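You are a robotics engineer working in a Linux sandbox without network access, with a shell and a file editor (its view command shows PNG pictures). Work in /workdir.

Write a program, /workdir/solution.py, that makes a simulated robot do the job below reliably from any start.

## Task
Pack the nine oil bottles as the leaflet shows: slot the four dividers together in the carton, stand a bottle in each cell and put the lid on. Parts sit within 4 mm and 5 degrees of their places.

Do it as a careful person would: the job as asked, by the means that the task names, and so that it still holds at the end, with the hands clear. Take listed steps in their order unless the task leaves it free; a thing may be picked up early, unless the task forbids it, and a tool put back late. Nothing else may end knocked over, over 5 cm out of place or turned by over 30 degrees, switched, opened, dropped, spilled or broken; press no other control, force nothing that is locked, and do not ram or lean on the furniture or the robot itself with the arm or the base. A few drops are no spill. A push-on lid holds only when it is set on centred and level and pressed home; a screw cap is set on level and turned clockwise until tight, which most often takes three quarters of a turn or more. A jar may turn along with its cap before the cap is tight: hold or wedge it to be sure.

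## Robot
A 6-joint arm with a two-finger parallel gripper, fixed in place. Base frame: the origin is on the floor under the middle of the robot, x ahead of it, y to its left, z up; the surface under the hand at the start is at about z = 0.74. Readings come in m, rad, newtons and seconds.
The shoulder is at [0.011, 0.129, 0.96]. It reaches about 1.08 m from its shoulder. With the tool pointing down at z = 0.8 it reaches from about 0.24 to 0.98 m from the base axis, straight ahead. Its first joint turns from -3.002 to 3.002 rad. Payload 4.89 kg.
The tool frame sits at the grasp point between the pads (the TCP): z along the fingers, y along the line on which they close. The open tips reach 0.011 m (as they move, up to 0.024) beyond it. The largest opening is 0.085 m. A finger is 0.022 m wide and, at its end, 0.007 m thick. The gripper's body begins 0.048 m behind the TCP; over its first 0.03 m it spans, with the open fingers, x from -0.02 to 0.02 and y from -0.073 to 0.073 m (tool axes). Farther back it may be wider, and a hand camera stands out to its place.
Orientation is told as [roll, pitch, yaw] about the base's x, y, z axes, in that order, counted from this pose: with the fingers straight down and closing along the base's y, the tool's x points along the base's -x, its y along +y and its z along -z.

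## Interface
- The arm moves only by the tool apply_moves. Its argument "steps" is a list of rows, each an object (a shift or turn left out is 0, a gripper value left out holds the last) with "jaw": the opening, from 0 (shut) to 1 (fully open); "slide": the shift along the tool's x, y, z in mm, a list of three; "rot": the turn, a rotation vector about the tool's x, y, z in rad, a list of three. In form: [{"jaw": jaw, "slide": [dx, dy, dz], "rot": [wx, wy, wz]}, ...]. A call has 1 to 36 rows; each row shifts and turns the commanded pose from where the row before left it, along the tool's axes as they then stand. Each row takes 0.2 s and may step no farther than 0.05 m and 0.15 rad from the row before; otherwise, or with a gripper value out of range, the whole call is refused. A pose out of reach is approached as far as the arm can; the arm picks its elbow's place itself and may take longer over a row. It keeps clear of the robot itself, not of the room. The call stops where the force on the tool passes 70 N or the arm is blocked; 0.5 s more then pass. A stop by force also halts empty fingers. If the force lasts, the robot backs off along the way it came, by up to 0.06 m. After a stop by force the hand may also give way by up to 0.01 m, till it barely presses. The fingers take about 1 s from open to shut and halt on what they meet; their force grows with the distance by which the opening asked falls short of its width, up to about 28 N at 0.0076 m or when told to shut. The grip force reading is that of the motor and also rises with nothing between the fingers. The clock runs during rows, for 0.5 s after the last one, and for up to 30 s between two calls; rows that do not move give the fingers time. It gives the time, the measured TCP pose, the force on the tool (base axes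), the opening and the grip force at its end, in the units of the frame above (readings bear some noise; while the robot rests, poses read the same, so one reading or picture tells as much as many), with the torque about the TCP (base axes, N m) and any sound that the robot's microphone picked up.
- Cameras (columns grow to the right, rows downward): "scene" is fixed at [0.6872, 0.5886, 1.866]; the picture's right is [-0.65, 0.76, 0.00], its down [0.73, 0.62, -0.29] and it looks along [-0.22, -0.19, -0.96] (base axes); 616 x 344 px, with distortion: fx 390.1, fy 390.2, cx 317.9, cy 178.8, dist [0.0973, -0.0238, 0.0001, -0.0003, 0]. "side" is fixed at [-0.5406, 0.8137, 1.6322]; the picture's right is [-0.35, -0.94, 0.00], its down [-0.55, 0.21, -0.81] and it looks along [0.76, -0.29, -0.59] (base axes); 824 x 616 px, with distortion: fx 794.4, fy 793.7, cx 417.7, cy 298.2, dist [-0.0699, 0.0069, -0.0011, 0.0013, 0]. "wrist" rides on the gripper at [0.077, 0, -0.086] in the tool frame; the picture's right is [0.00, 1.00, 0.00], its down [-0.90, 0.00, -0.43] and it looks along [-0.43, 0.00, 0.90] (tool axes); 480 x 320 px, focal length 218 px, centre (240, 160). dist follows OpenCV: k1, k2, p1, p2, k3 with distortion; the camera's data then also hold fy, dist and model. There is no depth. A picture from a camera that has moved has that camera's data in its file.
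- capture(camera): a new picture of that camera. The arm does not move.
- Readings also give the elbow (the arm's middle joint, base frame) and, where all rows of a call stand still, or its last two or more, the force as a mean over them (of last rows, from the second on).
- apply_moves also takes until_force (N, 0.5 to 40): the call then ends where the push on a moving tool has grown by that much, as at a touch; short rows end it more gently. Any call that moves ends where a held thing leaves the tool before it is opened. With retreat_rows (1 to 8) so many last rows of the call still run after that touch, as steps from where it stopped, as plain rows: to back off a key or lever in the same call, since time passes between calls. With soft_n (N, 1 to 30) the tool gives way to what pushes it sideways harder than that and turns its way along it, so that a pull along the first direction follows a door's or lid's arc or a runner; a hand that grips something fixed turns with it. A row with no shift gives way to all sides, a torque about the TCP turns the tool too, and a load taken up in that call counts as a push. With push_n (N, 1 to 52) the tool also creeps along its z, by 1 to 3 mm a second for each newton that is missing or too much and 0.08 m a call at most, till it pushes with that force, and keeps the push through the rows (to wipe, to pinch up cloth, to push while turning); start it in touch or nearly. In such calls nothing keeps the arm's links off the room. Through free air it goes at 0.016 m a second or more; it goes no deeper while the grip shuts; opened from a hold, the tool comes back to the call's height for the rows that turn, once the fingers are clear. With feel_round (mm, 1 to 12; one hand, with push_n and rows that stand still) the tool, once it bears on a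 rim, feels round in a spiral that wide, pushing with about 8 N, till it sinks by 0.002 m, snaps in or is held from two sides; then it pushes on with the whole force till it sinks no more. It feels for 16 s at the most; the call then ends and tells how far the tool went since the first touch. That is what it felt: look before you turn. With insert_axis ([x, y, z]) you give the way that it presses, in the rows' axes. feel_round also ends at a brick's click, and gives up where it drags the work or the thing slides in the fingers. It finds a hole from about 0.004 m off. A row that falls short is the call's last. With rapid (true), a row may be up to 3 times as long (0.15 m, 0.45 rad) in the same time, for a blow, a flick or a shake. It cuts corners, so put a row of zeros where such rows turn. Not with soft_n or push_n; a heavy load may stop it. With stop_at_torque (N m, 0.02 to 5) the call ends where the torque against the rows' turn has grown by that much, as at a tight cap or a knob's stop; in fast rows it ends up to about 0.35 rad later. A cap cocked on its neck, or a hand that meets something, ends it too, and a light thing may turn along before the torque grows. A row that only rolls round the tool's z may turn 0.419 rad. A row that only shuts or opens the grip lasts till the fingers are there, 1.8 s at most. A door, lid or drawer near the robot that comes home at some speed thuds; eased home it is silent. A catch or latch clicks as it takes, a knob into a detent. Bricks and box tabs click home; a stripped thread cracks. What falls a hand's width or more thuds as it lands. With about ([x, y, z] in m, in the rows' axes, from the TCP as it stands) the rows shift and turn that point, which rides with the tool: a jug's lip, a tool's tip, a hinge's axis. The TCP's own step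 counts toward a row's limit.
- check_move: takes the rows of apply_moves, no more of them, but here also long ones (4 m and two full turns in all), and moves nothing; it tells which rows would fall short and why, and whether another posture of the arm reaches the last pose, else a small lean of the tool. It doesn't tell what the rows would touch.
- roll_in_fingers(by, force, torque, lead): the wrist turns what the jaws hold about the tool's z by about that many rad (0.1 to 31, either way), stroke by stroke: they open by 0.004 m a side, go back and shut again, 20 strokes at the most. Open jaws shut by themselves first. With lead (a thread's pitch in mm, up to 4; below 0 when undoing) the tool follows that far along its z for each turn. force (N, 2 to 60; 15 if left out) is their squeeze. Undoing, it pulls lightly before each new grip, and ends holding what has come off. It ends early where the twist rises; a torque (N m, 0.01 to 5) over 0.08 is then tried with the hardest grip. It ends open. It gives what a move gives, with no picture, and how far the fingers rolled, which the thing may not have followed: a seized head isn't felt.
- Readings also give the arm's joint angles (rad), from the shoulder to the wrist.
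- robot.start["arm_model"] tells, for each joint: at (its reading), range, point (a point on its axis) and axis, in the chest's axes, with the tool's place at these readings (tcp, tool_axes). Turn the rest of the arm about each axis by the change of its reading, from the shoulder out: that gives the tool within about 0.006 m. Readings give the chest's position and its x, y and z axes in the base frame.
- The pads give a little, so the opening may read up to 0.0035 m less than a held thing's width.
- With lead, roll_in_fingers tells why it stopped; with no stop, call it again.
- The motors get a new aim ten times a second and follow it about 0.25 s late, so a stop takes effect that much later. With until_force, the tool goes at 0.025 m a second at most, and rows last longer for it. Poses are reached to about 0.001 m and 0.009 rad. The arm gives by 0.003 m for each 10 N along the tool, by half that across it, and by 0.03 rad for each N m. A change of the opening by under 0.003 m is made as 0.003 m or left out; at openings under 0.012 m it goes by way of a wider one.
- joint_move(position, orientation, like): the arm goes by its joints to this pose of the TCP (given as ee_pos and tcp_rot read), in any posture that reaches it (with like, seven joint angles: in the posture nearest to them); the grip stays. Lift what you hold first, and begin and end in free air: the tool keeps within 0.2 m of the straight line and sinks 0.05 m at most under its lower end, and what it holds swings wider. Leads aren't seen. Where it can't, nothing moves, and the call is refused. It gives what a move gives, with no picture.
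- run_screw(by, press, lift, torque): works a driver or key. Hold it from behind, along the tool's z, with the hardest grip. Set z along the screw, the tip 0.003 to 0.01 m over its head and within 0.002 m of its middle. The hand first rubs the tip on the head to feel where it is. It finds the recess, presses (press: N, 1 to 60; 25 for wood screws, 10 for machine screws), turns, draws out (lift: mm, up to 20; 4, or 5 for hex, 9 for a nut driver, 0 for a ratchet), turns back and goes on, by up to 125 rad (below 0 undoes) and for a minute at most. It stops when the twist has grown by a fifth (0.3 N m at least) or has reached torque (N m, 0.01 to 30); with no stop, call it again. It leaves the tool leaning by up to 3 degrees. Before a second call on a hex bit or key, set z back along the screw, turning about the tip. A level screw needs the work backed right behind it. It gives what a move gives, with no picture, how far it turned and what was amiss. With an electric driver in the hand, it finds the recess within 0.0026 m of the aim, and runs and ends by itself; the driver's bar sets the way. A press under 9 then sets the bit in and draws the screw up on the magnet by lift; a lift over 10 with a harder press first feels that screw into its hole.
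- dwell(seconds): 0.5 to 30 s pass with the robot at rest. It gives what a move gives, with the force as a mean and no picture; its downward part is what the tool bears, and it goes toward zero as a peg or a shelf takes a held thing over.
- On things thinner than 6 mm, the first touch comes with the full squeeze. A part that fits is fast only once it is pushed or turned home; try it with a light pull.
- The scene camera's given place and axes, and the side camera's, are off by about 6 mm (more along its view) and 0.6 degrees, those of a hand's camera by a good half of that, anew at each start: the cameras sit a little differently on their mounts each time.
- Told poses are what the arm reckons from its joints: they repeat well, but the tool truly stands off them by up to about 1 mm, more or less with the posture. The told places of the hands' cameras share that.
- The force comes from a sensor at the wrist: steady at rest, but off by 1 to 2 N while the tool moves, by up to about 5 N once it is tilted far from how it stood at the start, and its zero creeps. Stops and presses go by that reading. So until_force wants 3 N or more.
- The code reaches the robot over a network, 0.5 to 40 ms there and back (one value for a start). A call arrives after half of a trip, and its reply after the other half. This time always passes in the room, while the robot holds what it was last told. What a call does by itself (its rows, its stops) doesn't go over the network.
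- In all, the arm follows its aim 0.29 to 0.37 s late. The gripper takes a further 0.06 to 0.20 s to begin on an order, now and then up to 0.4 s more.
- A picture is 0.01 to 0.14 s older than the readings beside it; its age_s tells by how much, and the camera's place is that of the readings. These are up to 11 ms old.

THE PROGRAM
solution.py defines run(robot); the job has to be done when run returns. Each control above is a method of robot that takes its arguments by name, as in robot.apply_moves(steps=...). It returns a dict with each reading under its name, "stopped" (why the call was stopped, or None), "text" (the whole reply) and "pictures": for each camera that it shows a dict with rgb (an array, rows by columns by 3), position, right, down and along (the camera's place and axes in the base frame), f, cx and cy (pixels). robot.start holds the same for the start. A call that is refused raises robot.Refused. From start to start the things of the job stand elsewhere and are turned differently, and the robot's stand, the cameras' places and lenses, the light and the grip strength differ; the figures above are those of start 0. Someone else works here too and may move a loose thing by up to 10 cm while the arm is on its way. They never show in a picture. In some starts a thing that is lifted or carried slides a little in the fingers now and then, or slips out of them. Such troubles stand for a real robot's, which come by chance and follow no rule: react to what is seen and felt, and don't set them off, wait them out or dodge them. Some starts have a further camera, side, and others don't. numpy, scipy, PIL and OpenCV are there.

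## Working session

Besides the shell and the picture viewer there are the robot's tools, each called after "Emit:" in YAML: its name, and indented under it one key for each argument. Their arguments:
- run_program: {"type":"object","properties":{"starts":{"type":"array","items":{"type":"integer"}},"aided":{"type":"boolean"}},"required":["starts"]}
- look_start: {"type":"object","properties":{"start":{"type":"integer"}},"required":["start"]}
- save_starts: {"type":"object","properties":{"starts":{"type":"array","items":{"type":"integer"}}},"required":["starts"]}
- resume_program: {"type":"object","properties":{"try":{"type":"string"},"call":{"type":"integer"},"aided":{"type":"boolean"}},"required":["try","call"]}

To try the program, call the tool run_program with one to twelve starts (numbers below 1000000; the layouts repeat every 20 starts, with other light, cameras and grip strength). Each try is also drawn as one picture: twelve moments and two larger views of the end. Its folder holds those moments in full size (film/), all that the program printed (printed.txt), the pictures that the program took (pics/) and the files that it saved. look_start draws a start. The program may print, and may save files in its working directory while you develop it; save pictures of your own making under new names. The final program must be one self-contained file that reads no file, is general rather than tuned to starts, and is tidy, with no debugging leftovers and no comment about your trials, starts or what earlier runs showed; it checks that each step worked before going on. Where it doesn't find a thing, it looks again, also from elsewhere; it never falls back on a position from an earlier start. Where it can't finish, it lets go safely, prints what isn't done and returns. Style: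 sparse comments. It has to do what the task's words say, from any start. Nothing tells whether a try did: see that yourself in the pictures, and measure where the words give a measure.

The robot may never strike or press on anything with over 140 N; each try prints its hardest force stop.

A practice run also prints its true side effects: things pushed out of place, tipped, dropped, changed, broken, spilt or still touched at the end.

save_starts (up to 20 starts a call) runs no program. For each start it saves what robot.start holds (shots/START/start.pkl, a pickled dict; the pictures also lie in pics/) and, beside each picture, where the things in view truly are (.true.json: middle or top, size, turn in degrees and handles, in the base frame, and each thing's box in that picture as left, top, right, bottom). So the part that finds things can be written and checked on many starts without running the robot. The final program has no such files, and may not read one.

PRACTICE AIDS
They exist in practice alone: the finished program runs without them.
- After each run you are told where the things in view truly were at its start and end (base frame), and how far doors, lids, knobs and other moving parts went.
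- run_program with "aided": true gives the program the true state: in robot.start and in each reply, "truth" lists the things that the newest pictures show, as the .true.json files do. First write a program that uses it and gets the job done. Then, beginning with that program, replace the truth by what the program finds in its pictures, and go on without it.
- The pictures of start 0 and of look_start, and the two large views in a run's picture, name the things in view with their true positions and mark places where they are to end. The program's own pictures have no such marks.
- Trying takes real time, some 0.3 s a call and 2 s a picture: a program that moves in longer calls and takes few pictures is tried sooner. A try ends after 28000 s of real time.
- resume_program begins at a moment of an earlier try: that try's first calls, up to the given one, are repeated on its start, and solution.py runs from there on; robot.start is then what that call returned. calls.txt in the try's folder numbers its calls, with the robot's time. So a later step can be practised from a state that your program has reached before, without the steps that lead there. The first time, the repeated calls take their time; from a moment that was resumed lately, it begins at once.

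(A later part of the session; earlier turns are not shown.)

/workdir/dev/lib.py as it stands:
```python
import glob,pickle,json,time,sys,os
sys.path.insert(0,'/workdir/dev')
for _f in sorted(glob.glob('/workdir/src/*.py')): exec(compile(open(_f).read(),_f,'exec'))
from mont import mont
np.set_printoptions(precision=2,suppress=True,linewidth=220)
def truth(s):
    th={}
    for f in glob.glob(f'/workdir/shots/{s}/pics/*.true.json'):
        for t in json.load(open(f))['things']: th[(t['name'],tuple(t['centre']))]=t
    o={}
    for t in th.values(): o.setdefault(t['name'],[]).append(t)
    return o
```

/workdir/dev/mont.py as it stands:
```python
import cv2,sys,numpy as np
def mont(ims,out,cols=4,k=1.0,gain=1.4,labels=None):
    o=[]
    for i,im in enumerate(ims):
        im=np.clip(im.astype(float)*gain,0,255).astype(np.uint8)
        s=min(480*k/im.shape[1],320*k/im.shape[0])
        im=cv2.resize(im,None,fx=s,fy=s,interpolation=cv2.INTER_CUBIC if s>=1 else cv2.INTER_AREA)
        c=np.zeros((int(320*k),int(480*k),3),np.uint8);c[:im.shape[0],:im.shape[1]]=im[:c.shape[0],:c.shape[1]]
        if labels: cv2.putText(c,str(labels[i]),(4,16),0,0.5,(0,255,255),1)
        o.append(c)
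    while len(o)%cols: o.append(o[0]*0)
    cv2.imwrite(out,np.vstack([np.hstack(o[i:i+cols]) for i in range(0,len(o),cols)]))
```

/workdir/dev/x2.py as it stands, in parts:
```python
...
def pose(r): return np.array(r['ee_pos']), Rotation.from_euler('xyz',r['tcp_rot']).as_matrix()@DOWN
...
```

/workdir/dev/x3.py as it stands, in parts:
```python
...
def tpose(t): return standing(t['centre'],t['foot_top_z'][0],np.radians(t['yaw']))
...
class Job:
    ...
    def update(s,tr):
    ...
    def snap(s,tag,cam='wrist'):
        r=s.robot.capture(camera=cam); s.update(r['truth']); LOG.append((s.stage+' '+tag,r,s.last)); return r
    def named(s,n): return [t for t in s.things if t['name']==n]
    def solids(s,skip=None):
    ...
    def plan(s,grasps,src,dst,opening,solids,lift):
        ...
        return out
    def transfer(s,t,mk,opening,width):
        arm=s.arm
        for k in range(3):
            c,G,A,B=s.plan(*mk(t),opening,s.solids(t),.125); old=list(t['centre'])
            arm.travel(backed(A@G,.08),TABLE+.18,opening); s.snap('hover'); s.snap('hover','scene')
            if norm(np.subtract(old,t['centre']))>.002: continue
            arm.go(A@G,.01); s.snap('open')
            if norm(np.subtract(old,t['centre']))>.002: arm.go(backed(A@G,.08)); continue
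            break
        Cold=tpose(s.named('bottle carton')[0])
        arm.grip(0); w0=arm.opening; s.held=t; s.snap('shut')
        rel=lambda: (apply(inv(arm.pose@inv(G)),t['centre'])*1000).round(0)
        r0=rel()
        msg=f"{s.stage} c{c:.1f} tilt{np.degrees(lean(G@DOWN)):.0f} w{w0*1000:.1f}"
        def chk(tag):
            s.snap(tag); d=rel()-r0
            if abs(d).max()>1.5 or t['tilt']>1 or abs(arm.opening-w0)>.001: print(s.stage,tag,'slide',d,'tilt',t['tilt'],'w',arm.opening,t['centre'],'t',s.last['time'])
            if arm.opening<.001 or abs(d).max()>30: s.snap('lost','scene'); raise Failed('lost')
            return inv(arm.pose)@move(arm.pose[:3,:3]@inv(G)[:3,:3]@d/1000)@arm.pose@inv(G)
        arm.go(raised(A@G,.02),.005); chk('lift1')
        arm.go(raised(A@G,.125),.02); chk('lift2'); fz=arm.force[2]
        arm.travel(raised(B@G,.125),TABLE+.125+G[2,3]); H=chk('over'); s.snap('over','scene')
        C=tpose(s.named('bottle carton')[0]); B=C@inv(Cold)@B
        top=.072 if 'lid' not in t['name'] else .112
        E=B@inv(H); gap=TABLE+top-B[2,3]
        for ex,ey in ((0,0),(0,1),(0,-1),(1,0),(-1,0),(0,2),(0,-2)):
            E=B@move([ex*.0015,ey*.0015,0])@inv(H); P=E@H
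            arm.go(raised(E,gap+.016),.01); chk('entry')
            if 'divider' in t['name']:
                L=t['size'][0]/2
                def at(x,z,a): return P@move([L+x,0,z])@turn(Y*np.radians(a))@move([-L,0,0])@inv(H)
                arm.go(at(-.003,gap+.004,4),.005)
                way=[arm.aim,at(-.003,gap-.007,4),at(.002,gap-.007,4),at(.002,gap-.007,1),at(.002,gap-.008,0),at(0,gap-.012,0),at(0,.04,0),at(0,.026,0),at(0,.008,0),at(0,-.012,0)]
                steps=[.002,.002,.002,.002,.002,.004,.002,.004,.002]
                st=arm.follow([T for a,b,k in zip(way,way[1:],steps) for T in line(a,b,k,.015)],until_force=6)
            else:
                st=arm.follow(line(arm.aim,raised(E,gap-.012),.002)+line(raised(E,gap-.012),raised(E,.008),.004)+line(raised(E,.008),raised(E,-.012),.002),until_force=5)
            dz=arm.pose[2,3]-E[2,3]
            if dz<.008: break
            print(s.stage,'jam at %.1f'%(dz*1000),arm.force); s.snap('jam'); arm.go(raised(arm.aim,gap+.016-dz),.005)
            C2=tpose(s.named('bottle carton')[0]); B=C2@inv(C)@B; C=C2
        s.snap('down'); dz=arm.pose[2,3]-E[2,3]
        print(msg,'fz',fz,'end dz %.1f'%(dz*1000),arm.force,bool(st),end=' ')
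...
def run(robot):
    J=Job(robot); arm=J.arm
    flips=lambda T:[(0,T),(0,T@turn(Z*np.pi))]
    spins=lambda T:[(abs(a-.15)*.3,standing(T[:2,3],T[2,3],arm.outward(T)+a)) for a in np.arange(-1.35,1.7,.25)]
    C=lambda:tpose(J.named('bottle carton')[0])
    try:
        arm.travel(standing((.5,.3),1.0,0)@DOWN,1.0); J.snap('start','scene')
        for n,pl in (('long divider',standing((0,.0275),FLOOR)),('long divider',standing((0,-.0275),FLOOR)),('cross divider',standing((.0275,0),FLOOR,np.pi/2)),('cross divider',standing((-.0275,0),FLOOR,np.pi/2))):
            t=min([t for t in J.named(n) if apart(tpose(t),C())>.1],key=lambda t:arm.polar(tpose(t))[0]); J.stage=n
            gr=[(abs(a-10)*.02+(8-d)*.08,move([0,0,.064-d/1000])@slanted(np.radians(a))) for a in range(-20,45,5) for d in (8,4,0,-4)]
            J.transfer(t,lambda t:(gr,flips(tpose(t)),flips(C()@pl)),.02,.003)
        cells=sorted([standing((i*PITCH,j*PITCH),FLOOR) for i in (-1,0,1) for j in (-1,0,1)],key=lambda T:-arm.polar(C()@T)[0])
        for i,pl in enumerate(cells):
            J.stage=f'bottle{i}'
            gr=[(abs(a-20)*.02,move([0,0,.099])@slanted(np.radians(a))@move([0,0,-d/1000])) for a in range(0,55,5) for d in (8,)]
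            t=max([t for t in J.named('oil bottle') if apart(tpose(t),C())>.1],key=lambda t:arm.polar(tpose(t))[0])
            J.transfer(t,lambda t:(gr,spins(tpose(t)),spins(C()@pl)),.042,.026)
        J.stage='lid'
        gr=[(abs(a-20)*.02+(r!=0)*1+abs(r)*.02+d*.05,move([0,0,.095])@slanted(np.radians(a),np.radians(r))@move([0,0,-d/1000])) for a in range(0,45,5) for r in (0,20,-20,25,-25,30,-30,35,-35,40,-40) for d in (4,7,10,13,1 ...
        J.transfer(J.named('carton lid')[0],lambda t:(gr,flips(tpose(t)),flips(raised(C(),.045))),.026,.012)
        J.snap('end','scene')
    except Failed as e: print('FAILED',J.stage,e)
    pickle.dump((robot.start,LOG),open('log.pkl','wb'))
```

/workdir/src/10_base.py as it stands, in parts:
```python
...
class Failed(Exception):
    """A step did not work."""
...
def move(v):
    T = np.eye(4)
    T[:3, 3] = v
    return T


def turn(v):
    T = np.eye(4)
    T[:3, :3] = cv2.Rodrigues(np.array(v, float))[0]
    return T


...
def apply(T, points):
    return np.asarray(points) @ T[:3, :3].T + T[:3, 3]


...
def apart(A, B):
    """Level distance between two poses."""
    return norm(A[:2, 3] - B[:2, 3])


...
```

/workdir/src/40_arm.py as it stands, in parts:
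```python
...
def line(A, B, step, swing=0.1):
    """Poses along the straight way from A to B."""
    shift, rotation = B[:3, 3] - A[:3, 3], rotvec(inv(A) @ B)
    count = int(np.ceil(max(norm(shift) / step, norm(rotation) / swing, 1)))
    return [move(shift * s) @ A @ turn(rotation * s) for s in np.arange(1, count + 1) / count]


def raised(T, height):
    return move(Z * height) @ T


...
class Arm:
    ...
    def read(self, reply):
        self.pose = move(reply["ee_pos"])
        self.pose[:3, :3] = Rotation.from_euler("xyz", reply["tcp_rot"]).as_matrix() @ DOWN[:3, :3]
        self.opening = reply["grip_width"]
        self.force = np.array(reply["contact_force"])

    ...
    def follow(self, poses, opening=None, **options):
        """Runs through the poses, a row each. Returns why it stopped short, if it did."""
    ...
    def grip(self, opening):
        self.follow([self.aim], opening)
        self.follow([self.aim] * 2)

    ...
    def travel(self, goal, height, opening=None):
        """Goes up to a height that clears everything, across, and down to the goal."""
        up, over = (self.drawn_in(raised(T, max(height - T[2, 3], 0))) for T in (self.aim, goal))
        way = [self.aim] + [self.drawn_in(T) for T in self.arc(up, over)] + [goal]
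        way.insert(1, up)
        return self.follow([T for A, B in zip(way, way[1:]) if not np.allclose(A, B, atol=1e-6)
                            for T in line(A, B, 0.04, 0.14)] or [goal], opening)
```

Emit:
run_program:
  starts: [0,4,3]
  aided: true

```text
start 0: the program ran to its end; ended at 46 s after 40 calls; force stops 0; side effects: none; picture: runs/007_start0/film.png
truly, at the start (base frame, m): bottle carton middle [0.568, 0.452, 0.776], turned -47.0 degrees; long divider middle [0.637, 0.113, 0.778], turned -47.0 degrees; cross divider middle [0.687, 0.159, 0.778], turned -47.0 degrees; long divider middle [0.662, 0.136, 0.778], turned -47.0 degrees; cross divider middle [0.712, 0.182, 0.778], turned -47.0 degrees; oil bottle middle [0.356, 0.802, 0.794], turned -64.0 degrees; oil bottle middle [0.44, 0.517, 0.794], turned 123.0 degrees; oil bottle middle [0.449, 0.615, 0.794], turned -64.0 degrees; oil bottle middle [0.513, 0.277, 0.794], turned -100.0 degrees; oil bottle middle [0.177, 0.616, 0.794], turned -22.0 degrees; oil bottle middle [0.326, 0.483, 0.794], turned -82.0 degrees; oil bottle middle [0.468, 0.37, 0.794], turned -135.0 degrees; oil bottle middle [0.296, 0.614, 0.794], turned -86.0 degrees; oil bottle middle [0.576, 0.666, 0.794], turned -141.0 degrees; carton lid middle [0.822, 0.319, 0.789], turned -65.0 degrees; divider stand middle [0.675, 0.148, 0.752], turned -47.0 degrees
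truly, at the end (base frame, m): bottle carton middle [0.569, 0.451, 0.776], turned -47.0 degrees; long divider middle [0.589, 0.47, 0.776], turned -47.0 degrees; cross divider middle [0.686, 0.158, 0.778], turned -47.0 degrees; long divider middle [0.66, 0.137, 0.778], turned -47.0 degrees; cross divider middle [0.711, 0.181, 0.778], turned -47.0 degrees; oil bottle middle [0.356, 0.802, 0.794], turned -64.0 degrees; oil bottle middle [0.44, 0.517, 0.794], turned 123.0 degrees; oil bottle middle [0.449, 0.615, 0.794], turned -64.0 degrees; oil bottle middle [0.513, 0.277, 0.794], turned -100.0 degrees; oil bottle middle [0.177, 0.616, 0.794], turned -22.0 degrees; oil bottle middle [0.326, 0.483, 0.794], turned -82.0 degrees; oil bottle middle [0.468, 0.37, 0.794], turned -135.0 degrees; oil bottle middle [0.296, 0.614, 0.794], turned -86.0 degrees; oil bottle middle [0.576, 0.666, 0.794], turned -141.0 degrees; carton lid middle [0.822, 0.319, 0.789], turned -65.0 degrees; divider stand middle [0.674, 0.147, 0.752], turned -47.0 degrees
long divider over slide [ 0.  0. -5.] tilt 0 w 0.0028 [0.588, 0.47, 0.895] t 17.1
long divider entry slide [ 1.  1. -6.] tilt 0 w 0.0028 [0.589, 0.47, 0.858] t 18.7
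long divider c0.3 tilt0 w2.8 fz -0.1 end dz 0.9 [0.7 0.1 1. ] True at [-0. 28. 36.] 0
long divider REPLY 46.0 stopped in row 5: the held thing left the tool; the commanded pose is now the measured one [0.6612, 0.1357, 0.896] []
long divider lift2 slide [ -2.   0. -95.] tilt 1 w 0.0 [0.66, 0.137, 0.778] t 46.0
FAILED long divider lost

start 4: the program ran to its end; ended at 116 s after 89 calls; force stops 0; side effects: none; picture: runs/007_start4/film.png
truly, at the start (base frame, m): bottle carton middle [0.765, 0.328, 0.776], turned -44.0 degrees; long divider middle [0.871, 0.02, 0.778], turned -16.0 degrees; cross divider middle [0.89, 0.085, 0.778], turned -16.0 degrees; long divider middle [0.88, 0.053, 0.778], turned -16.0 degrees; cross divider middle [0.899, 0.118, 0.778], turned -16.0 degrees; oil bottle middle [0.484, 0.432, 0.794], turned -3.0 degrees; oil bottle middle [0.653, 0.622, 0.794], turned -146.0 degrees; oil bottle middle [0.523, 0.52, 0.794], turned -119.0 degrees; oil bottle middle [0.861, 0.458, 0.794], turned 153.0 degrees; oil bottle middle [0.704, 0.46, 0.794], turned -139.0 degrees; oil bottle middle [0.571, 0.278, 0.794], turned -26.0 degrees; oil bottle middle [0.613, 0.547, 0.794], turned -92.0 degrees; oil bottle middle [0.769, 0.512, 0.794], turned 135.0 degrees; oil bottle middle [0.459, 0.593, 0.794], turned 140.0 degrees; carton lid middle [1.077, 0.249, 0.789], turned 73.0 degrees
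truly, at the end (base frame, m): bottle carton middle [0.765, 0.327, 0.776], turned -44.0 degrees; long divider middle [0.784, 0.347, 0.776], turned -44.0 degrees; cross divider middle [0.89, 0.085, 0.778], turned -16.0 degrees; long divider middle [0.745, 0.307, 0.776], turned -44.0 degrees; cross divider middle [0.899, 0.118, 0.778], turned -16.0 degrees; oil bottle middle [0.484, 0.432, 0.794], turned -3.0 degrees; oil bottle middle [0.653, 0.622, 0.794], turned -146.0 degrees; oil bottle middle [0.523, 0.52, 0.794], turned -119.0 degrees; oil bottle middle [0.861, 0.458, 0.794], turned 153.0 degrees; oil bottle middle [0.704, 0.46, 0.794], turned -139.0 degrees; oil bottle middle [0.571, 0.278, 0.794], turned -26.0 degrees; oil bottle middle [0.613, 0.547, 0.794], turned -92.0 degrees; oil bottle middle [0.769, 0.512, 0.794], turned 135.0 degrees; oil bottle middle [0.459, 0.593, 0.794], turned 140.0 degrees; carton lid middle [1.077, 0.249, 0.789], turned 73.0 degrees; divider stand middle [0.885, 0.069, 0.752], turned -16.0 degrees
long divider c0.3 tilt0 w2.9 fz 1.4 end dz 0.2 [-0.6  0.2  1.4] True at [-1. 27. 36.] 0
long divider jam at 57.2 [-0.1  1.   0.8]
long divider jam at 57.3 [0.4 0.7 0.4]
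long divider jam at 57.5 [0.3 0.1 0.6]
long divider jam at 56.9 [0.6 0.3 0. ]
long divider jam at 57.1 [-0.7  0.4  1.6]
long divider jam at 59.2 [0.2 0.  1.6]
long divider jam at 58.0 [ 0.2 -0.1  0.6]
long divider c0.3 tilt0 w2.9 fz 0.7 end dz 84.4 [0.  0.8 0.5] True at [ -0. -28.  36.] 0
FAILED long divider jam

start 3: the program ran to its end; ended at 39 s after 28 calls; force stops 0; side effects: none; picture: runs/007_start3/film.png
truly, at the start (base frame, m): bottle carton middle [0.776, 0.552, 0.776], turned 136.0 degrees; long divider middle [0.657, 0.245, 0.778], turned -42.0 degrees; cross divider middle [0.702, 0.295, 0.778], turned -42.0 degrees; long divider middle [0.679, 0.27, 0.778], turned -42.0 degrees; cross divider middle [0.725, 0.32, 0.778], turned -42.0 degrees; oil bottle middle [0.543, 0.661, 0.794], turned 18.0 degrees; oil bottle middle [0.27, 0.719, 0.794], turned -14.0 degrees; oil bottle middle [0.531, 0.467, 0.794], turned 37.0 degrees; oil bottle middle [0.667, 0.47, 0.794], turned 130.0 degrees; oil bottle middle [0.589, 0.541, 0.794], turned -81.0 degrees; oil bottle middle [0.331, 0.588, 0.794], turned 123.0 degrees; oil bottle middle [0.648, 0.706, 0.794], turned -141.0 degrees; oil bottle middle [0.536, 0.921, 0.794], turned 31.0 degrees; oil bottle middle [0.425, 0.788, 0.794], turned -6.0 degrees; carton lid middle [0.917, 0.31, 0.789], turned 137.0 degrees; divider stand middle [0.691, 0.282, 0.752], turned -42.0 degrees
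truly, at the end (base frame, m): bottle carton middle [0.776, 0.552, 0.776], turned 136.0 degrees; long divider middle [0.758, 0.532, 0.776], turned 136.0 degrees; cross divider middle [0.702, 0.295, 0.778], turned -42.0 degrees; long divider middle [0.679, 0.27, 0.778], turned -42.0 degrees; cross divider middle [0.725, 0.32, 0.778], turned -42.0 degrees; oil bottle middle [0.543, 0.661, 0.794], turned 18.0 degrees; oil bottle middle [0.27, 0.719, 0.794], turned -14.0 degrees; oil bottle middle [0.531, 0.467, 0.794], turned 37.0 degrees; oil bottle middle [0.667, 0.47, 0.794], turned 130.0 degrees; oil bottle middle [0.589, 0.541, 0.794], turned -81.0 degrees; oil bottle middle [0.331, 0.588, 0.794], turned 123.0 degrees; oil bottle middle [0.648, 0.706, 0.794], turned -141.0 degrees; oil bottle middle [0.536, 0.921, 0.794], turned 31.0 degrees; oil bottle middle [0.425, 0.788, 0.794], turned -6.0 degrees; carton lid middle [0.917, 0.31, 0.789], turned 137.0 degrees; leaflet middle [0.891, 0.749, 0.873], turned -49.0 degrees
long divider c0.3 tilt10 w2.9 fz 0.0 end dz 0.6 [ 0.4 -0.1  1. ] True at [-1. 27. 36.] 0
FAILED long divider no plan
```

```bash
cd /workdir; sed -n 28,60p runs/007_start4/calls.txt | cut -c1-260; cd dev; cat > show.py <<'E'
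from lib import *
run=sys.argv[1]; pat=sys.argv[2].split(','); cols=int(sys.argv[3]) if len(sys.argv)>3 else 4; k=float(sys.argv[4]) if len(sys.argv)>4 else 1
st,L=pickle.load(open(f'/workdir/runs/{run}/log.pkl','rb'))
ims=[];lab=[]
for i,(t,s,r) in enumerate(L):
    cam=list(s['pictures'])[0]
    if any((p.isdigit() and int(p)==i) or (not p.isdigit() and p in t and cam=='wrist') for p in pat): ims.append(s['pictures'][cam]['rgb'][...,::-1]); lab.append(f'{i} {t}')
mont(ims[:16],'/workdir/v/a.png',cols,k,1.3,lab)
E
python show.py 007_start4 entry,jam,down 4 1
```

```text
28 40.1 s apply_moves
29 40.1 s capture
30 40.2 s capture
31 42.6 s apply_moves
32 42.7 s capture
33 43.9 s apply_moves
34 44.9 s apply_moves
35 45.0 s capture
36 46.6 s apply_moves
37 46.7 s capture
38 48.5 s apply_moves
39 48.5 s capture
40 52.0 s apply_moves
41 52.0 s capture
42 52.1 s capture
43 53.7 s apply_moves
44 53.8 s capture
45 54.8 s apply_moves
46 59.4 s apply_moves
47 59.4 s capture
48 61.3 s apply_moves
49 62.1 s apply_moves
50 62.1 s capture
51 63.2 s apply_moves
52 67.8 s apply_moves
53 67.8 s capture
54 69.7 s apply_moves
55 70.5 s apply_moves
56 70.5 s capture
57 71.6 s apply_moves
58 76.2 s apply_moves
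59 76.2 s capture
60 78.1 s apply_moves
```

View /workdir/v/a.png

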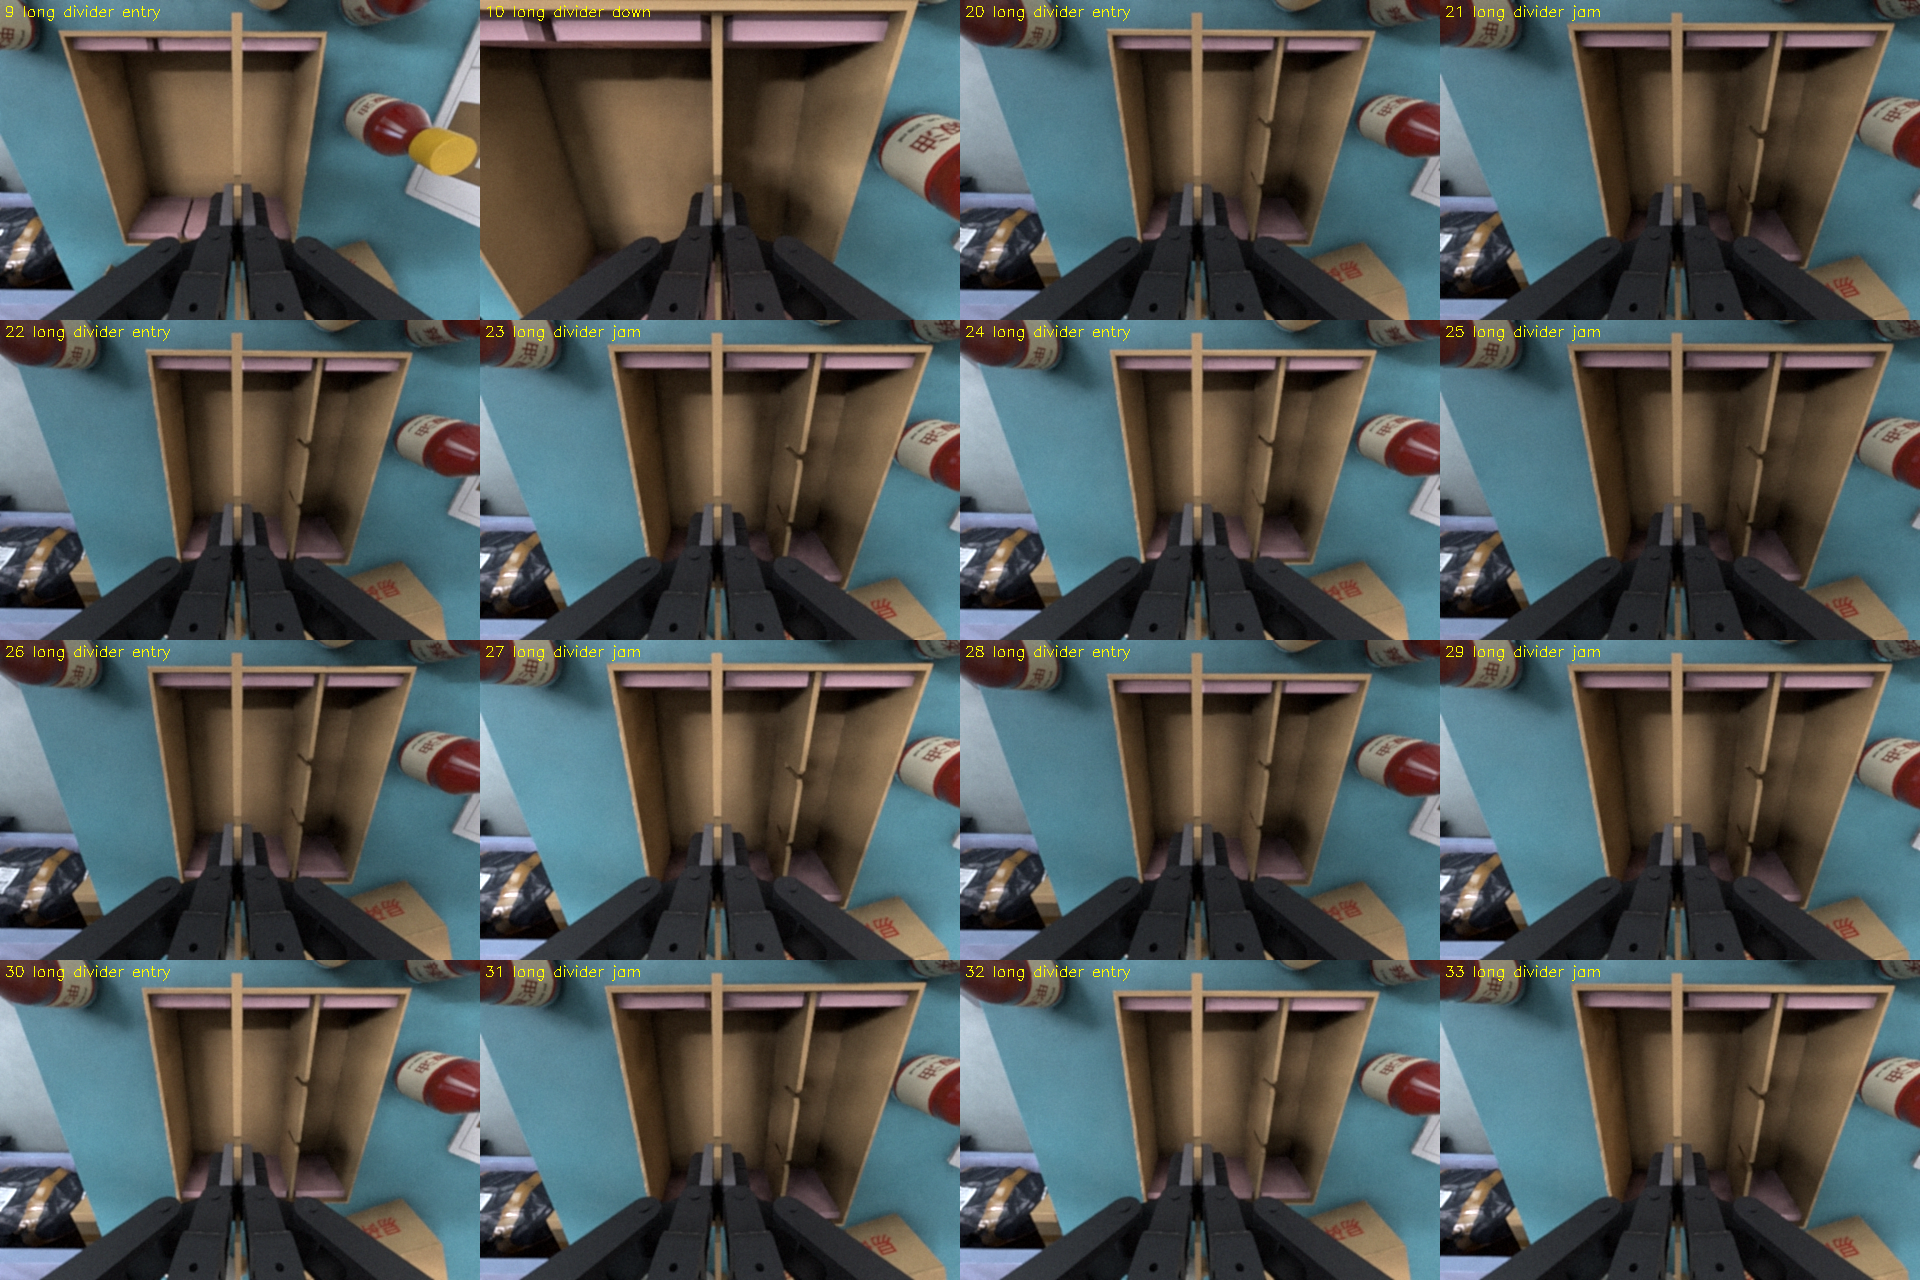

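```bash
cd /workdir; cat > solution.py <<'E'
exec(open('/workdir/dev/lib.py').read())
def run(robot):
    print(robot.start.keys())
    d=pickle.load(open('/workdir/shots/4/start.pkl','rb'))
    robot.start.setdefault('arm_model',d['arm_model'])
    arm=Arm(robot); last={}
    class R:
        @staticmethod
        def apply_moves(**k):
            last.update(robot.apply_moves(**k)); return last
    arm.robot=R
    gap=.068; L=.087
    H=inv(move([0,0,.056])@DOWN)
    P=raised(arm.pose@H,-gap-.016)
    def at(x,z,a): return P@move([L+x,0,z])@turn(Y*np.radians(a))@move([-L,0,0])@inv(H)
    way=[(-.003,gap+.004,4),(-.003,gap-.004,4),(-.003,gap-.007,4),(0,gap-.007,4),(.001,gap-.007,4),(.002,gap-.007,4),(.002,gap-.007,2.5),(.002,gap-.007,1),(.002,gap-.007,.5),(.002,gap-.008,0),(.001,gap-.009,0),(.001,gap-.010,0),(0,gap-.011,0),(0,gap-.012,0),(0,gap-.014,0),(0,gap-.018,0),(0,gap-.028,0)]
    for w in way:
        arm.follow(line(arm.aim,at(*w),.002,.015)+[at(*w)]*3); Q=inv(P)@arm.pose@H
        print(np.array(w)*[1000,1000,1],apply(Q,[L,0,0])*1000,apply(Q,[-L,0,0])*1000,'F',P[:3,:3].T@arm.force,'M',P[:3,:3].T@last['moment'])
        if norm(arm.force)>25: break
E
```

```text
(no output)
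```

Emit:
resume_program:
  try: "007_start4"
  call: 43
  aided: true

```text
start 4: the program ran to its end; ended at 82 s after 17 calls; force stops 0; side effects: oil long1 is still touched; picture: runs/008_start4/film.png
truly, at the start (base frame, m): bottle carton middle [0.765, 0.328, 0.776], turned -44.0 degrees; long divider middle [0.871, 0.02, 0.778], turned -16.0 degrees; cross divider middle [0.89, 0.085, 0.778], turned -16.0 degrees; long divider middle [0.88, 0.053, 0.778], turned -16.0 degrees; cross divider middle [0.899, 0.118, 0.778], turned -16.0 degrees; oil bottle middle [0.484, 0.432, 0.794], turned -3.0 degrees; oil bottle middle [0.653, 0.622, 0.794], turned -146.0 degrees; oil bottle middle [0.523, 0.52, 0.794], turned -119.0 degrees; oil bottle middle [0.861, 0.458, 0.794], turned 153.0 degrees; oil bottle middle [0.704, 0.46, 0.794], turned -139.0 degrees; oil bottle middle [0.571, 0.278, 0.794], turned -26.0 degrees; oil bottle middle [0.613, 0.547, 0.794], turned -92.0 degrees; oil bottle middle [0.769, 0.512, 0.794], turned 135.0 degrees; oil bottle middle [0.459, 0.593, 0.794], turned 140.0 degrees; carton lid middle [1.077, 0.249, 0.789], turned 73.0 degrees
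truly, at the end (base frame, m): bottle carton middle [0.766, 0.33, 0.776], turned -44.0 degrees; long divider middle [0.784, 0.35, 0.776], turned -44.0 degrees; cross divider middle [0.89, 0.085, 0.778], turned -16.0 degrees; long divider middle [0.747, 0.31, 0.815], turned -44.0 degrees; cross divider middle [0.899, 0.118, 0.778], turned -16.0 degrees; oil bottle middle [0.484, 0.432, 0.794], turned -3.0 degrees; oil bottle middle [0.653, 0.622, 0.794], turned -146.0 degrees; oil bottle middle [0.523, 0.52, 0.794], turned -119.0 degrees; oil bottle middle [0.861, 0.458, 0.794], turned 153.0 degrees; oil bottle middle [0.704, 0.46, 0.794], turned -139.0 degrees; oil bottle middle [0.571, 0.278, 0.794], turned -26.0 degrees; oil bottle middle [0.613, 0.547, 0.794], turned -92.0 degrees; oil bottle middle [0.769, 0.512, 0.794], turned 135.0 degrees; oil bottle middle [0.459, 0.593, 0.794], turned 140.0 degrees; carton lid middle [1.077, 0.249, 0.789], turned 73.0 degrees; divider stand middle [0.885, 0.069, 0.752], turned -16.0 degrees
dict_keys(['stopped', 'text', 'time', 'ee_pos', 'tcp_rot', 'contact_force', 'moment', 'grip_width', 'gripper_force', 'joint angles', 'elbow', "joints allow a turn about the tool's z of", 'chest position', 'chest axes', 'truth', 'pictures', 'arm_model'])
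[-3. 72.  4.] [84.3  -0.84 72.8 ] [-89.38  -0.51  83.41] F [-1.05  0.94  1.3 ] M [-0.14 -0.15  0.02]
[-3. 64.  4.] [84.59 -0.74 64.89] [-89.03  -0.42  76.37] F [0.36 0.34 1.1 ] M [-0.06  0.03  0.02]
[-3. 61.  4.] [84.54 -0.81 61.59] [-89.09  -0.48  73.07] F [0.02 0.99 1.3 ] M [-0.15 -0.    0.03]
[ 0. 61.  4.] [87.31 -0.39 60.7 ] [-86.31   0.28  72.18] F [-0.77  0.51  0.5 ] M [-0.09 -0.13 -0.  ]
[ 1. 61.  4.] [88.79 -0.1  61.71] [-84.83   0.22  73.18] F [-0.42  0.15  0.8 ] M [-0.02 -0.06  0.01]
[ 2. 61.  4.] [88.79 -0.1  61.71] [-84.83   0.22  73.18] F [-0.21  0.21  0.9 ] M [-0.03 -0.03  0.01]
[ 2.  61.   2.5] [89.13 -0.32 60.83] [-84.71   0.01  68.31] F [-0.34  0.64  0.8 ] M [-0.11 -0.06 -0.  ]
[ 2. 61.  1.] [89.21 -0.4  60.87] [-84.76   0.29  64.18] F [-0.13  0.57  1.1 ] M [-0.06 -0.02  0.01]
[ 2.  61.   0.5] [88.81 -0.55 61.39] [-85.18   0.14  62.43] F [-0.36 -0.21  1.  ] M [ 0.05 -0.05 -0.01]
[ 2. 60.  0.] [88.92 -0.59 59.11] [-85.07   0.1   60.51] F [-1.49 -0.18  1.39] M [ 0.01 -0.2  -0.03]
[ 1. 59.  0.] [88.11 -0.63 59.65] [-85.89  -0.28  58.96] F [-0.06  0.78  1.6 ] M [-0.14  0.02  0.01]
[ 1. 58.  0.] [87.61 -0.28 57.77] [-86.38  -0.28  58.64] F [-0.23 -0.36  3.4 ] M [-0.11  0.2   0.07]
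[ 0. 57.  0.] [87.01  0.45 57.01] [-86.99   0.45  57.19] F [-0.14  0.28  1.5 ] M [-0.04 -0.01 -0.  ]
[ 0. 56.  0.] [87.01  0.45 56.01] [-86.99   0.45  56.19] F [-0.36 -0.07  1.2 ] M [ 0.01 -0.06 -0.  ]
[ 0. 54.  0.] [86.95  0.24 53.71] [-87.05   0.24  53.89] F [-0.3  -0.42  1.9 ] M [ 0.06 -0.05 -0.01]
[ 0. 50.  0.] [87.03  0.18 49.71] [-86.97   0.18  49.89] F [0.43 0.7  1.1 ] M [-0.1   0.06 -0.  ]
[ 0. 40.  0.] [87.36  0.47 39.52] [-86.64   0.47  39.69] F [0.57 0.55 0.9 ] M [-0.06  0.08  0.01]
```

```bash
cd /workdir; python - <<'E'
s=open('dev/x3.py').read()
s=s.replace("for T in line(a,b,k,.015)],until_force=6)","for T in line(a,b,k,.015)],until_force=15)")
s=s.replace("c,G,A,B=s.plan(*mk(t),opening,s.solids(t),.125)","lift=.09 if 'divider' in t['name'] else .125; c,G,A,B=s.plan(*mk(t),opening,s.solids(t),lift)")
s=s.replace("arm.go(raised(A@G,.125),.02); chk('lift2')","arm.go(raised(A@G,lift),.02); chk('lift2')").replace("arm.travel(raised(B@G,.125)","arm.travel(raised(B@G,lift)")
s=s.replace("    def transfer(s,t,mk,opening,width):","""    def transfer(s,t,mk,opening,width):
        for k in range(3):
            try: return s.transfer1(t,mk,opening,width)
            except Failed as e:
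                if str(e)!='lost': raise
                s.held=t; s.arm.go(s.arm.aim,opening=opening); s.arm.grip(opening); s.snap('lost'); s.snap('lost','scene'); s.held=None
                print(s.stage,'LOST at tcp',s.arm.pose[:3,3]*1000,'now',t['centre'],t['tilt'])
                if t['tilt']>5 or t['foot_top_z'][0]>.75: return
    def transfer1(s,t,mk,opening,width):""")
s=s.replace("s.snap('lost','scene'); raise Failed('lost')","raise Failed('lost')")
s=s.replace("""            t=max([t for t in J.named('oil bottle') if apart(tpose(t),C())>.1],key""","""            t=max([t for t in J.named('oil bottle') if apart(tpose(t),C())>.1 and t['tilt']<5],key""")
open('dev/x3.py','w').write(s)
E
echo "exec(open('/workdir/dev/x3.py').read())" > solution.py
```

```text
(no output)
```

Emit:
run_program:
  starts: [0,4,3]
  aided: true

```text
start 0: the program ran to its end; ended at 418 s after 333 calls; force stops 0; side effects: none; picture: runs/009_start0/film.png
truly, at the start (base frame, m): bottle carton middle [0.568, 0.452, 0.776], turned -47.0 degrees; long divider middle [0.637, 0.113, 0.778], turned -47.0 degrees; cross divider middle [0.687, 0.159, 0.778], turned -47.0 degrees; long divider middle [0.662, 0.136, 0.778], turned -47.0 degrees; cross divider middle [0.712, 0.182, 0.778], turned -47.0 degrees; oil bottle middle [0.356, 0.802, 0.794], turned -64.0 degrees; oil bottle middle [0.44, 0.517, 0.794], turned 123.0 degrees; oil bottle middle [0.449, 0.615, 0.794], turned -64.0 degrees; oil bottle middle [0.513, 0.277, 0.794], turned -100.0 degrees; oil bottle middle [0.177, 0.616, 0.794], turned -22.0 degrees; oil bottle middle [0.326, 0.483, 0.794], turned -82.0 degrees; oil bottle middle [0.468, 0.37, 0.794], turned -135.0 degrees; oil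 bottle middle [0.296, 0.614, 0.794], turned -86.0 degrees; oil bottle middle [0.576, 0.666, 0.794], turned -141.0 degrees; carton lid middle [0.822, 0.319, 0.789], turned -65.0 degrees; divider stand middle [0.675, 0.148, 0.752], turned -47.0 degrees
truly, at the end (base frame, m): bottle carton middle [0.569, 0.451, 0.776], turned -47.0 degrees; long divider middle [0.589, 0.47, 0.776], turned -47.0 degrees; cross divider middle [0.588, 0.431, 0.776], turned 43.0 degrees; long divider middle [0.549, 0.433, 0.776], turned -47.0 degrees; cross divider middle [0.55, 0.471, 0.776], turned 43.0 degrees; oil bottle middle [0.649, 0.446, 0.798], turned -96.0 degrees; oil bottle middle [0.533, 0.492, 0.798], turned 116.0 degrees; oil bottle middle [0.609, 0.49, 0.798], turned -79.0 degrees; oil bottle middle [0.529, 0.415, 0.798], turned -89.0 degrees; oil bottle middle [0.567, 0.452, 0.798], turned -60.0 degrees; oil bottle middle [0.567, 0.373, 0.798], turned -107.0 degrees; oil bottle middle [0.493, 0.457, 0.798], turned -132.0 degrees; oil bottle middle [0.607, 0.411, 0.798], turned -117.0 degrees; oil bottle middle [0.572, 0.527, 0.798], turned -147.0 degrees; carton lid middle [0.568, 0.451, 0.835], turned -47.0 degrees; divider stand middle [0.675, 0.147, 0.752], turned -47.0 degrees
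long divider c0.3 tilt0 w2.8 fz 0.5 end dz -0.2 [0.5 0.3 1. ] True at [-0. 28. 36.] 0
long divider over slide [ 0.  0. -5.] tilt 0 w 0.0028 [0.547, 0.432, 0.862] t 50.0
long divider entry slide [ 0.  0. -5.] tilt 0 w 0.0028 [0.547, 0.432, 0.861] t 51.0
long divider c0.3 tilt0 w2.8 fz 0.0 end dz -0.6 [-0.1  0.   1.3] True at [ -0. -27.  36.] 0
cross divider c0.3 tilt0 w2.8 fz -0.3 end dz -0.8 [-0.3 -0.7  2. ] True at [27. -0. 36.] 0
cross divider over slide [ 1.  0. -6.] tilt 1 w 0.0028 [0.551, 0.471, 0.861] t 118.5
cross divider entry slide [ 0.  0. -6.] tilt 1 w 0.0028 [0.55, 0.47, 0.861] t 119.4
cross divider c0.1 tilt10 w2.8 fz -0.1 end dz -0.7 [0.1 1.  1. ] True at [-27.  -1.  36.] 0
bottle0 c0.0 tilt20 w26.8 fz -1.7 end dz 0.2 [ 0.8 -2.4 -1.3] True at [58. 54. 58.] 0
bottle1 c0.1 tilt25 w26.8 fz -1.7 end dz 0.6 [ 1.7 -2.5 -0.5] True at [-54.  54.  58.] 0
bottle2 c0.2 tilt20 w26.8 fz -1.7 end dz 0.9 [ 0.6 -2.2  1.1] True at [-1. 56. 58.] 0
bottle3 c0.0 tilt20 w26.8 fz -1.5 end dz -0.1 [ 0.7 -1.8 -0.8] True at [54.  1. 58.] 0
bottle4 c0.0 tilt20 w26.4 fz -1.7 end dz -0.5 [ 0.5 -1.9  1.1] True at [-55.   2.  58.] 0
bottle5 c0.1 tilt20 w26.8 fz -1.3 end dz 0.5 [ 0.4 -2.5  0.9] True at [-2. -1. 58.] 0
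bottle6 c0.0 tilt20 w26.4 fz -1.3 end dz -1.4 [ 0.6 -1.8  1.1] True at [ 56. -55.  58.] 0
bottle7 c0.0 tilt20 w26.8 fz -1.1 end dz -0.5 [ 0.9 -2.1  1.5] True at [-57. -52.  58.] 0
bottle8 c0.0 tilt20 w26.8 fz -1.4 end dz -0.4 [ 0.4 -2.4 -0.5] True at [ -1. -54.  58.] 0
lid c0.6 tilt20 w14.0 fz -0.4 end dz 0.7 [1.5 0.8 1.1] True at [-1. -1. 95.] 0

start 4: the program ran to its end; ended at 421 s after 333 calls; force stops 0; side effects: none; picture: runs/009_start4/film.png
truly, at the start (base frame, m): bottle carton middle [0.765, 0.328, 0.776], turned -44.0 degrees; long divider middle [0.871, 0.02, 0.778], turned -16.0 degrees; cross divider middle [0.89, 0.085, 0.778], turned -16.0 degrees; long divider middle [0.88, 0.053, 0.778], turned -16.0 degrees; cross divider middle [0.899, 0.118, 0.778], turned -16.0 degrees; oil bottle middle [0.484, 0.432, 0.794], turned -3.0 degrees; oil bottle middle [0.653, 0.622, 0.794], turned -146.0 degrees; oil bottle middle [0.523, 0.52, 0.794], turned -119.0 degrees; oil bottle middle [0.861, 0.458, 0.794], turned 153.0 degrees; oil bottle middle [0.704, 0.46, 0.794], turned -139.0 degrees; oil bottle middle [0.571, 0.278, 0.794], turned -26.0 degrees; oil bottle middle [0.613, 0.547, 0.794], turned -92.0 degrees; oil bottle middle [0.769, 0.512, 0.794], turned 135.0 degrees; oil bottle middle [0.459, 0.593, 0.794], turned 140.0 degrees; carton lid middle [1.077, 0.249, 0.789], turned 73.0 degrees
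truly, at the end (base frame, m): bottle carton middle [0.765, 0.329, 0.776], turned -44.0 degrees; long divider middle [0.784, 0.35, 0.776], turned -44.0 degrees; cross divider middle [0.784, 0.31, 0.776], turned 46.0 degrees; long divider middle [0.745, 0.31, 0.776], turned -44.0 degrees; cross divider middle [0.746, 0.349, 0.776], turned -134.0 degrees; oil bottle middle [0.728, 0.292, 0.798], turned -11.0 degrees; oil bottle middle [0.765, 0.407, 0.798], turned -162.0 degrees; oil bottle middle [0.767, 0.251, 0.798], turned -148.0 degrees; oil bottle middle [0.843, 0.33, 0.798], turned 147.0 degrees; oil bottle middle [0.804, 0.292, 0.798], turned -154.0 degrees; oil bottle middle [0.688, 0.328, 0.798], turned -13.0 degrees; oil bottle middle [0.765, 0.33, 0.798], turned -98.0 degrees; oil bottle middle [0.804, 0.368, 0.798], turned 126.0 degrees; oil bottle middle [0.725, 0.367, 0.798], turned 114.0 degrees; carton lid middle [0.765, 0.33, 0.835], turned 136.0 degrees; divider stand middle [0.885, 0.069, 0.752], turned -16.0 degrees
long divider c0.3 tilt0 w2.9 fz 0.5 end dz -0.0 [-0.5  0.5  1.7] True at [-0. 28. 36.] 0
long divider c0.3 tilt0 w2.9 fz 0.6 end dz -0.6 [-0.4  1.2  2.1] True at [ -0. -27.  36.] 0
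cross divider c0.3 tilt0 w2.9 fz 1.2 end dz 0.0 [0.1 0.  1.3] True at [27. -0. 36.] 0
cross divider c0.1 tilt10 w2.9 fz 1.4 end dz -0.5 [-0.2  0.7  1.1] True at [-28.   1.  36.] 0
bottle0 c0.0 tilt20 w26.5 fz -1.5 end dz -0.5 [0.3 1.2 0.3] True at [55. 55. 58.] 0
bottle1 c0.1 tilt20 w26.8 fz -2.0 end dz -0.4 [0.3 1.2 0.3] True at [ 1. 55. 58.] 0
bottle2 c0.0 tilt20 w26.8 fz -2.2 end dz -1.5 [ 0.2  1.4 -0.9] True at [-54.  56.  58.] 0
bottle3 c0.0 tilt20 w26.8 fz -1.9 end dz 0.8 [ 0.   1.4 -1.5] True at [54.  0. 58.] 0
bottle4 c0.2 tilt20 w26.8 fz -2.3 end dz 0.6 [-0.2  0.8  0.5] True at [-1.  1. 58.] 0
bottle5 c0.1 tilt20 w26.8 fz -1.9 end dz 0.9 [0.2 1.2 0.8] True at [-55.  -0.  58.] 0
bottle6 c0.0 tilt20 w26.8 fz -2.4 end dz 0.9 [ 0.1  1.1 -1.4] True at [ 56. -55.  58.] 0
bottle7 lift2 slide [-2.  1. -1.] tilt 0 w 0.0268 [0.485, 0.433, 0.919] t 345.7
bottle7 c0.1 tilt20 w26.8 fz -2.5 end dz -0.6 [0.6 1.2 1.3] True at [ -1. -52.  58.] 0
bottle8 c0.2 tilt20 w26.5 fz -2.0 end dz -0.7 [ 0.7  0.6 -1.6] True at [-55. -54.  58.] 0
lid c3.0 tilt40 w17.2 fz -2.1 end dz -0.0 [0.2 1.4 1.6] True at [-1.  1. 95.] 0

start 3: the program ran to its end; ended at 39 s after 28 calls; force stops 0; side effects: none; picture: runs/009_start3/film.png
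truly, at the start (base frame, m): bottle carton middle [0.776, 0.552, 0.776], turned 136.0 degrees; long divider middle [0.657, 0.245, 0.778], turned -42.0 degrees; cross divider middle [0.702, 0.295, 0.778], turned -42.0 degrees; long divider middle [0.679, 0.27, 0.778], turned -42.0 degrees; cross divider middle [0.725, 0.32, 0.778], turned -42.0 degrees; oil bottle middle [0.543, 0.661, 0.794], turned 18.0 degrees; oil bottle middle [0.27, 0.719, 0.794], turned -14.0 degrees; oil bottle middle [0.531, 0.467, 0.794], turned 37.0 degrees; oil bottle middle [0.667, 0.47, 0.794], turned 130.0 degrees; oil bottle middle [0.589, 0.541, 0.794], turned -81.0 degrees; oil bottle middle [0.331, 0.588, 0.794], turned 123.0 degrees; oil bottle middle [0.648, 0.706, 0.794], turned -141.0 degrees; oil bottle middle [0.536, 0.921, 0.794], turned 31.0 degrees; oil bottle middle [0.425, 0.788, 0.794], turned -6.0 degrees; carton lid middle [0.917, 0.31, 0.789], turned 137.0 degrees; divider stand middle [0.691, 0.282, 0.752], turned -42.0 degrees
truly, at the end (base frame, m): bottle carton middle [0.775, 0.552, 0.776], turned 136.0 degrees; long divider middle [0.757, 0.532, 0.776], turned 136.0 degrees; cross divider middle [0.703, 0.295, 0.778], turned -42.0 degrees; long divider middle [0.68, 0.27, 0.778], turned -42.0 degrees; cross divider middle [0.725, 0.321, 0.778], turned -42.0 degrees; oil bottle middle [0.543, 0.661, 0.794], turned 18.0 degrees; oil bottle middle [0.27, 0.719, 0.794], turned -14.0 degrees; oil bottle middle [0.531, 0.467, 0.794], turned 37.0 degrees; oil bottle middle [0.667, 0.47, 0.794], turned 130.0 degrees; oil bottle middle [0.589, 0.541, 0.794], turned -81.0 degrees; oil bottle middle [0.331, 0.588, 0.794], turned 123.0 degrees; oil bottle middle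 [0.648, 0.706, 0.794], turned -141.0 degrees; oil bottle middle [0.536, 0.921, 0.794], turned 31.0 degrees; oil bottle middle [0.425, 0.788, 0.794], turned -6.0 degrees; carton lid middle [0.917, 0.31, 0.789], turned 137.0 degrees; leaflet middle [0.891, 0.749, 0.873], turned -49.0 degrees
long divider c0.3 tilt10 w2.9 fz 0.0 end dz 0.6 [-0.3 -0.5  1.4] True at [-1. 27. 36.] 0
FAILED long divider no plan
```

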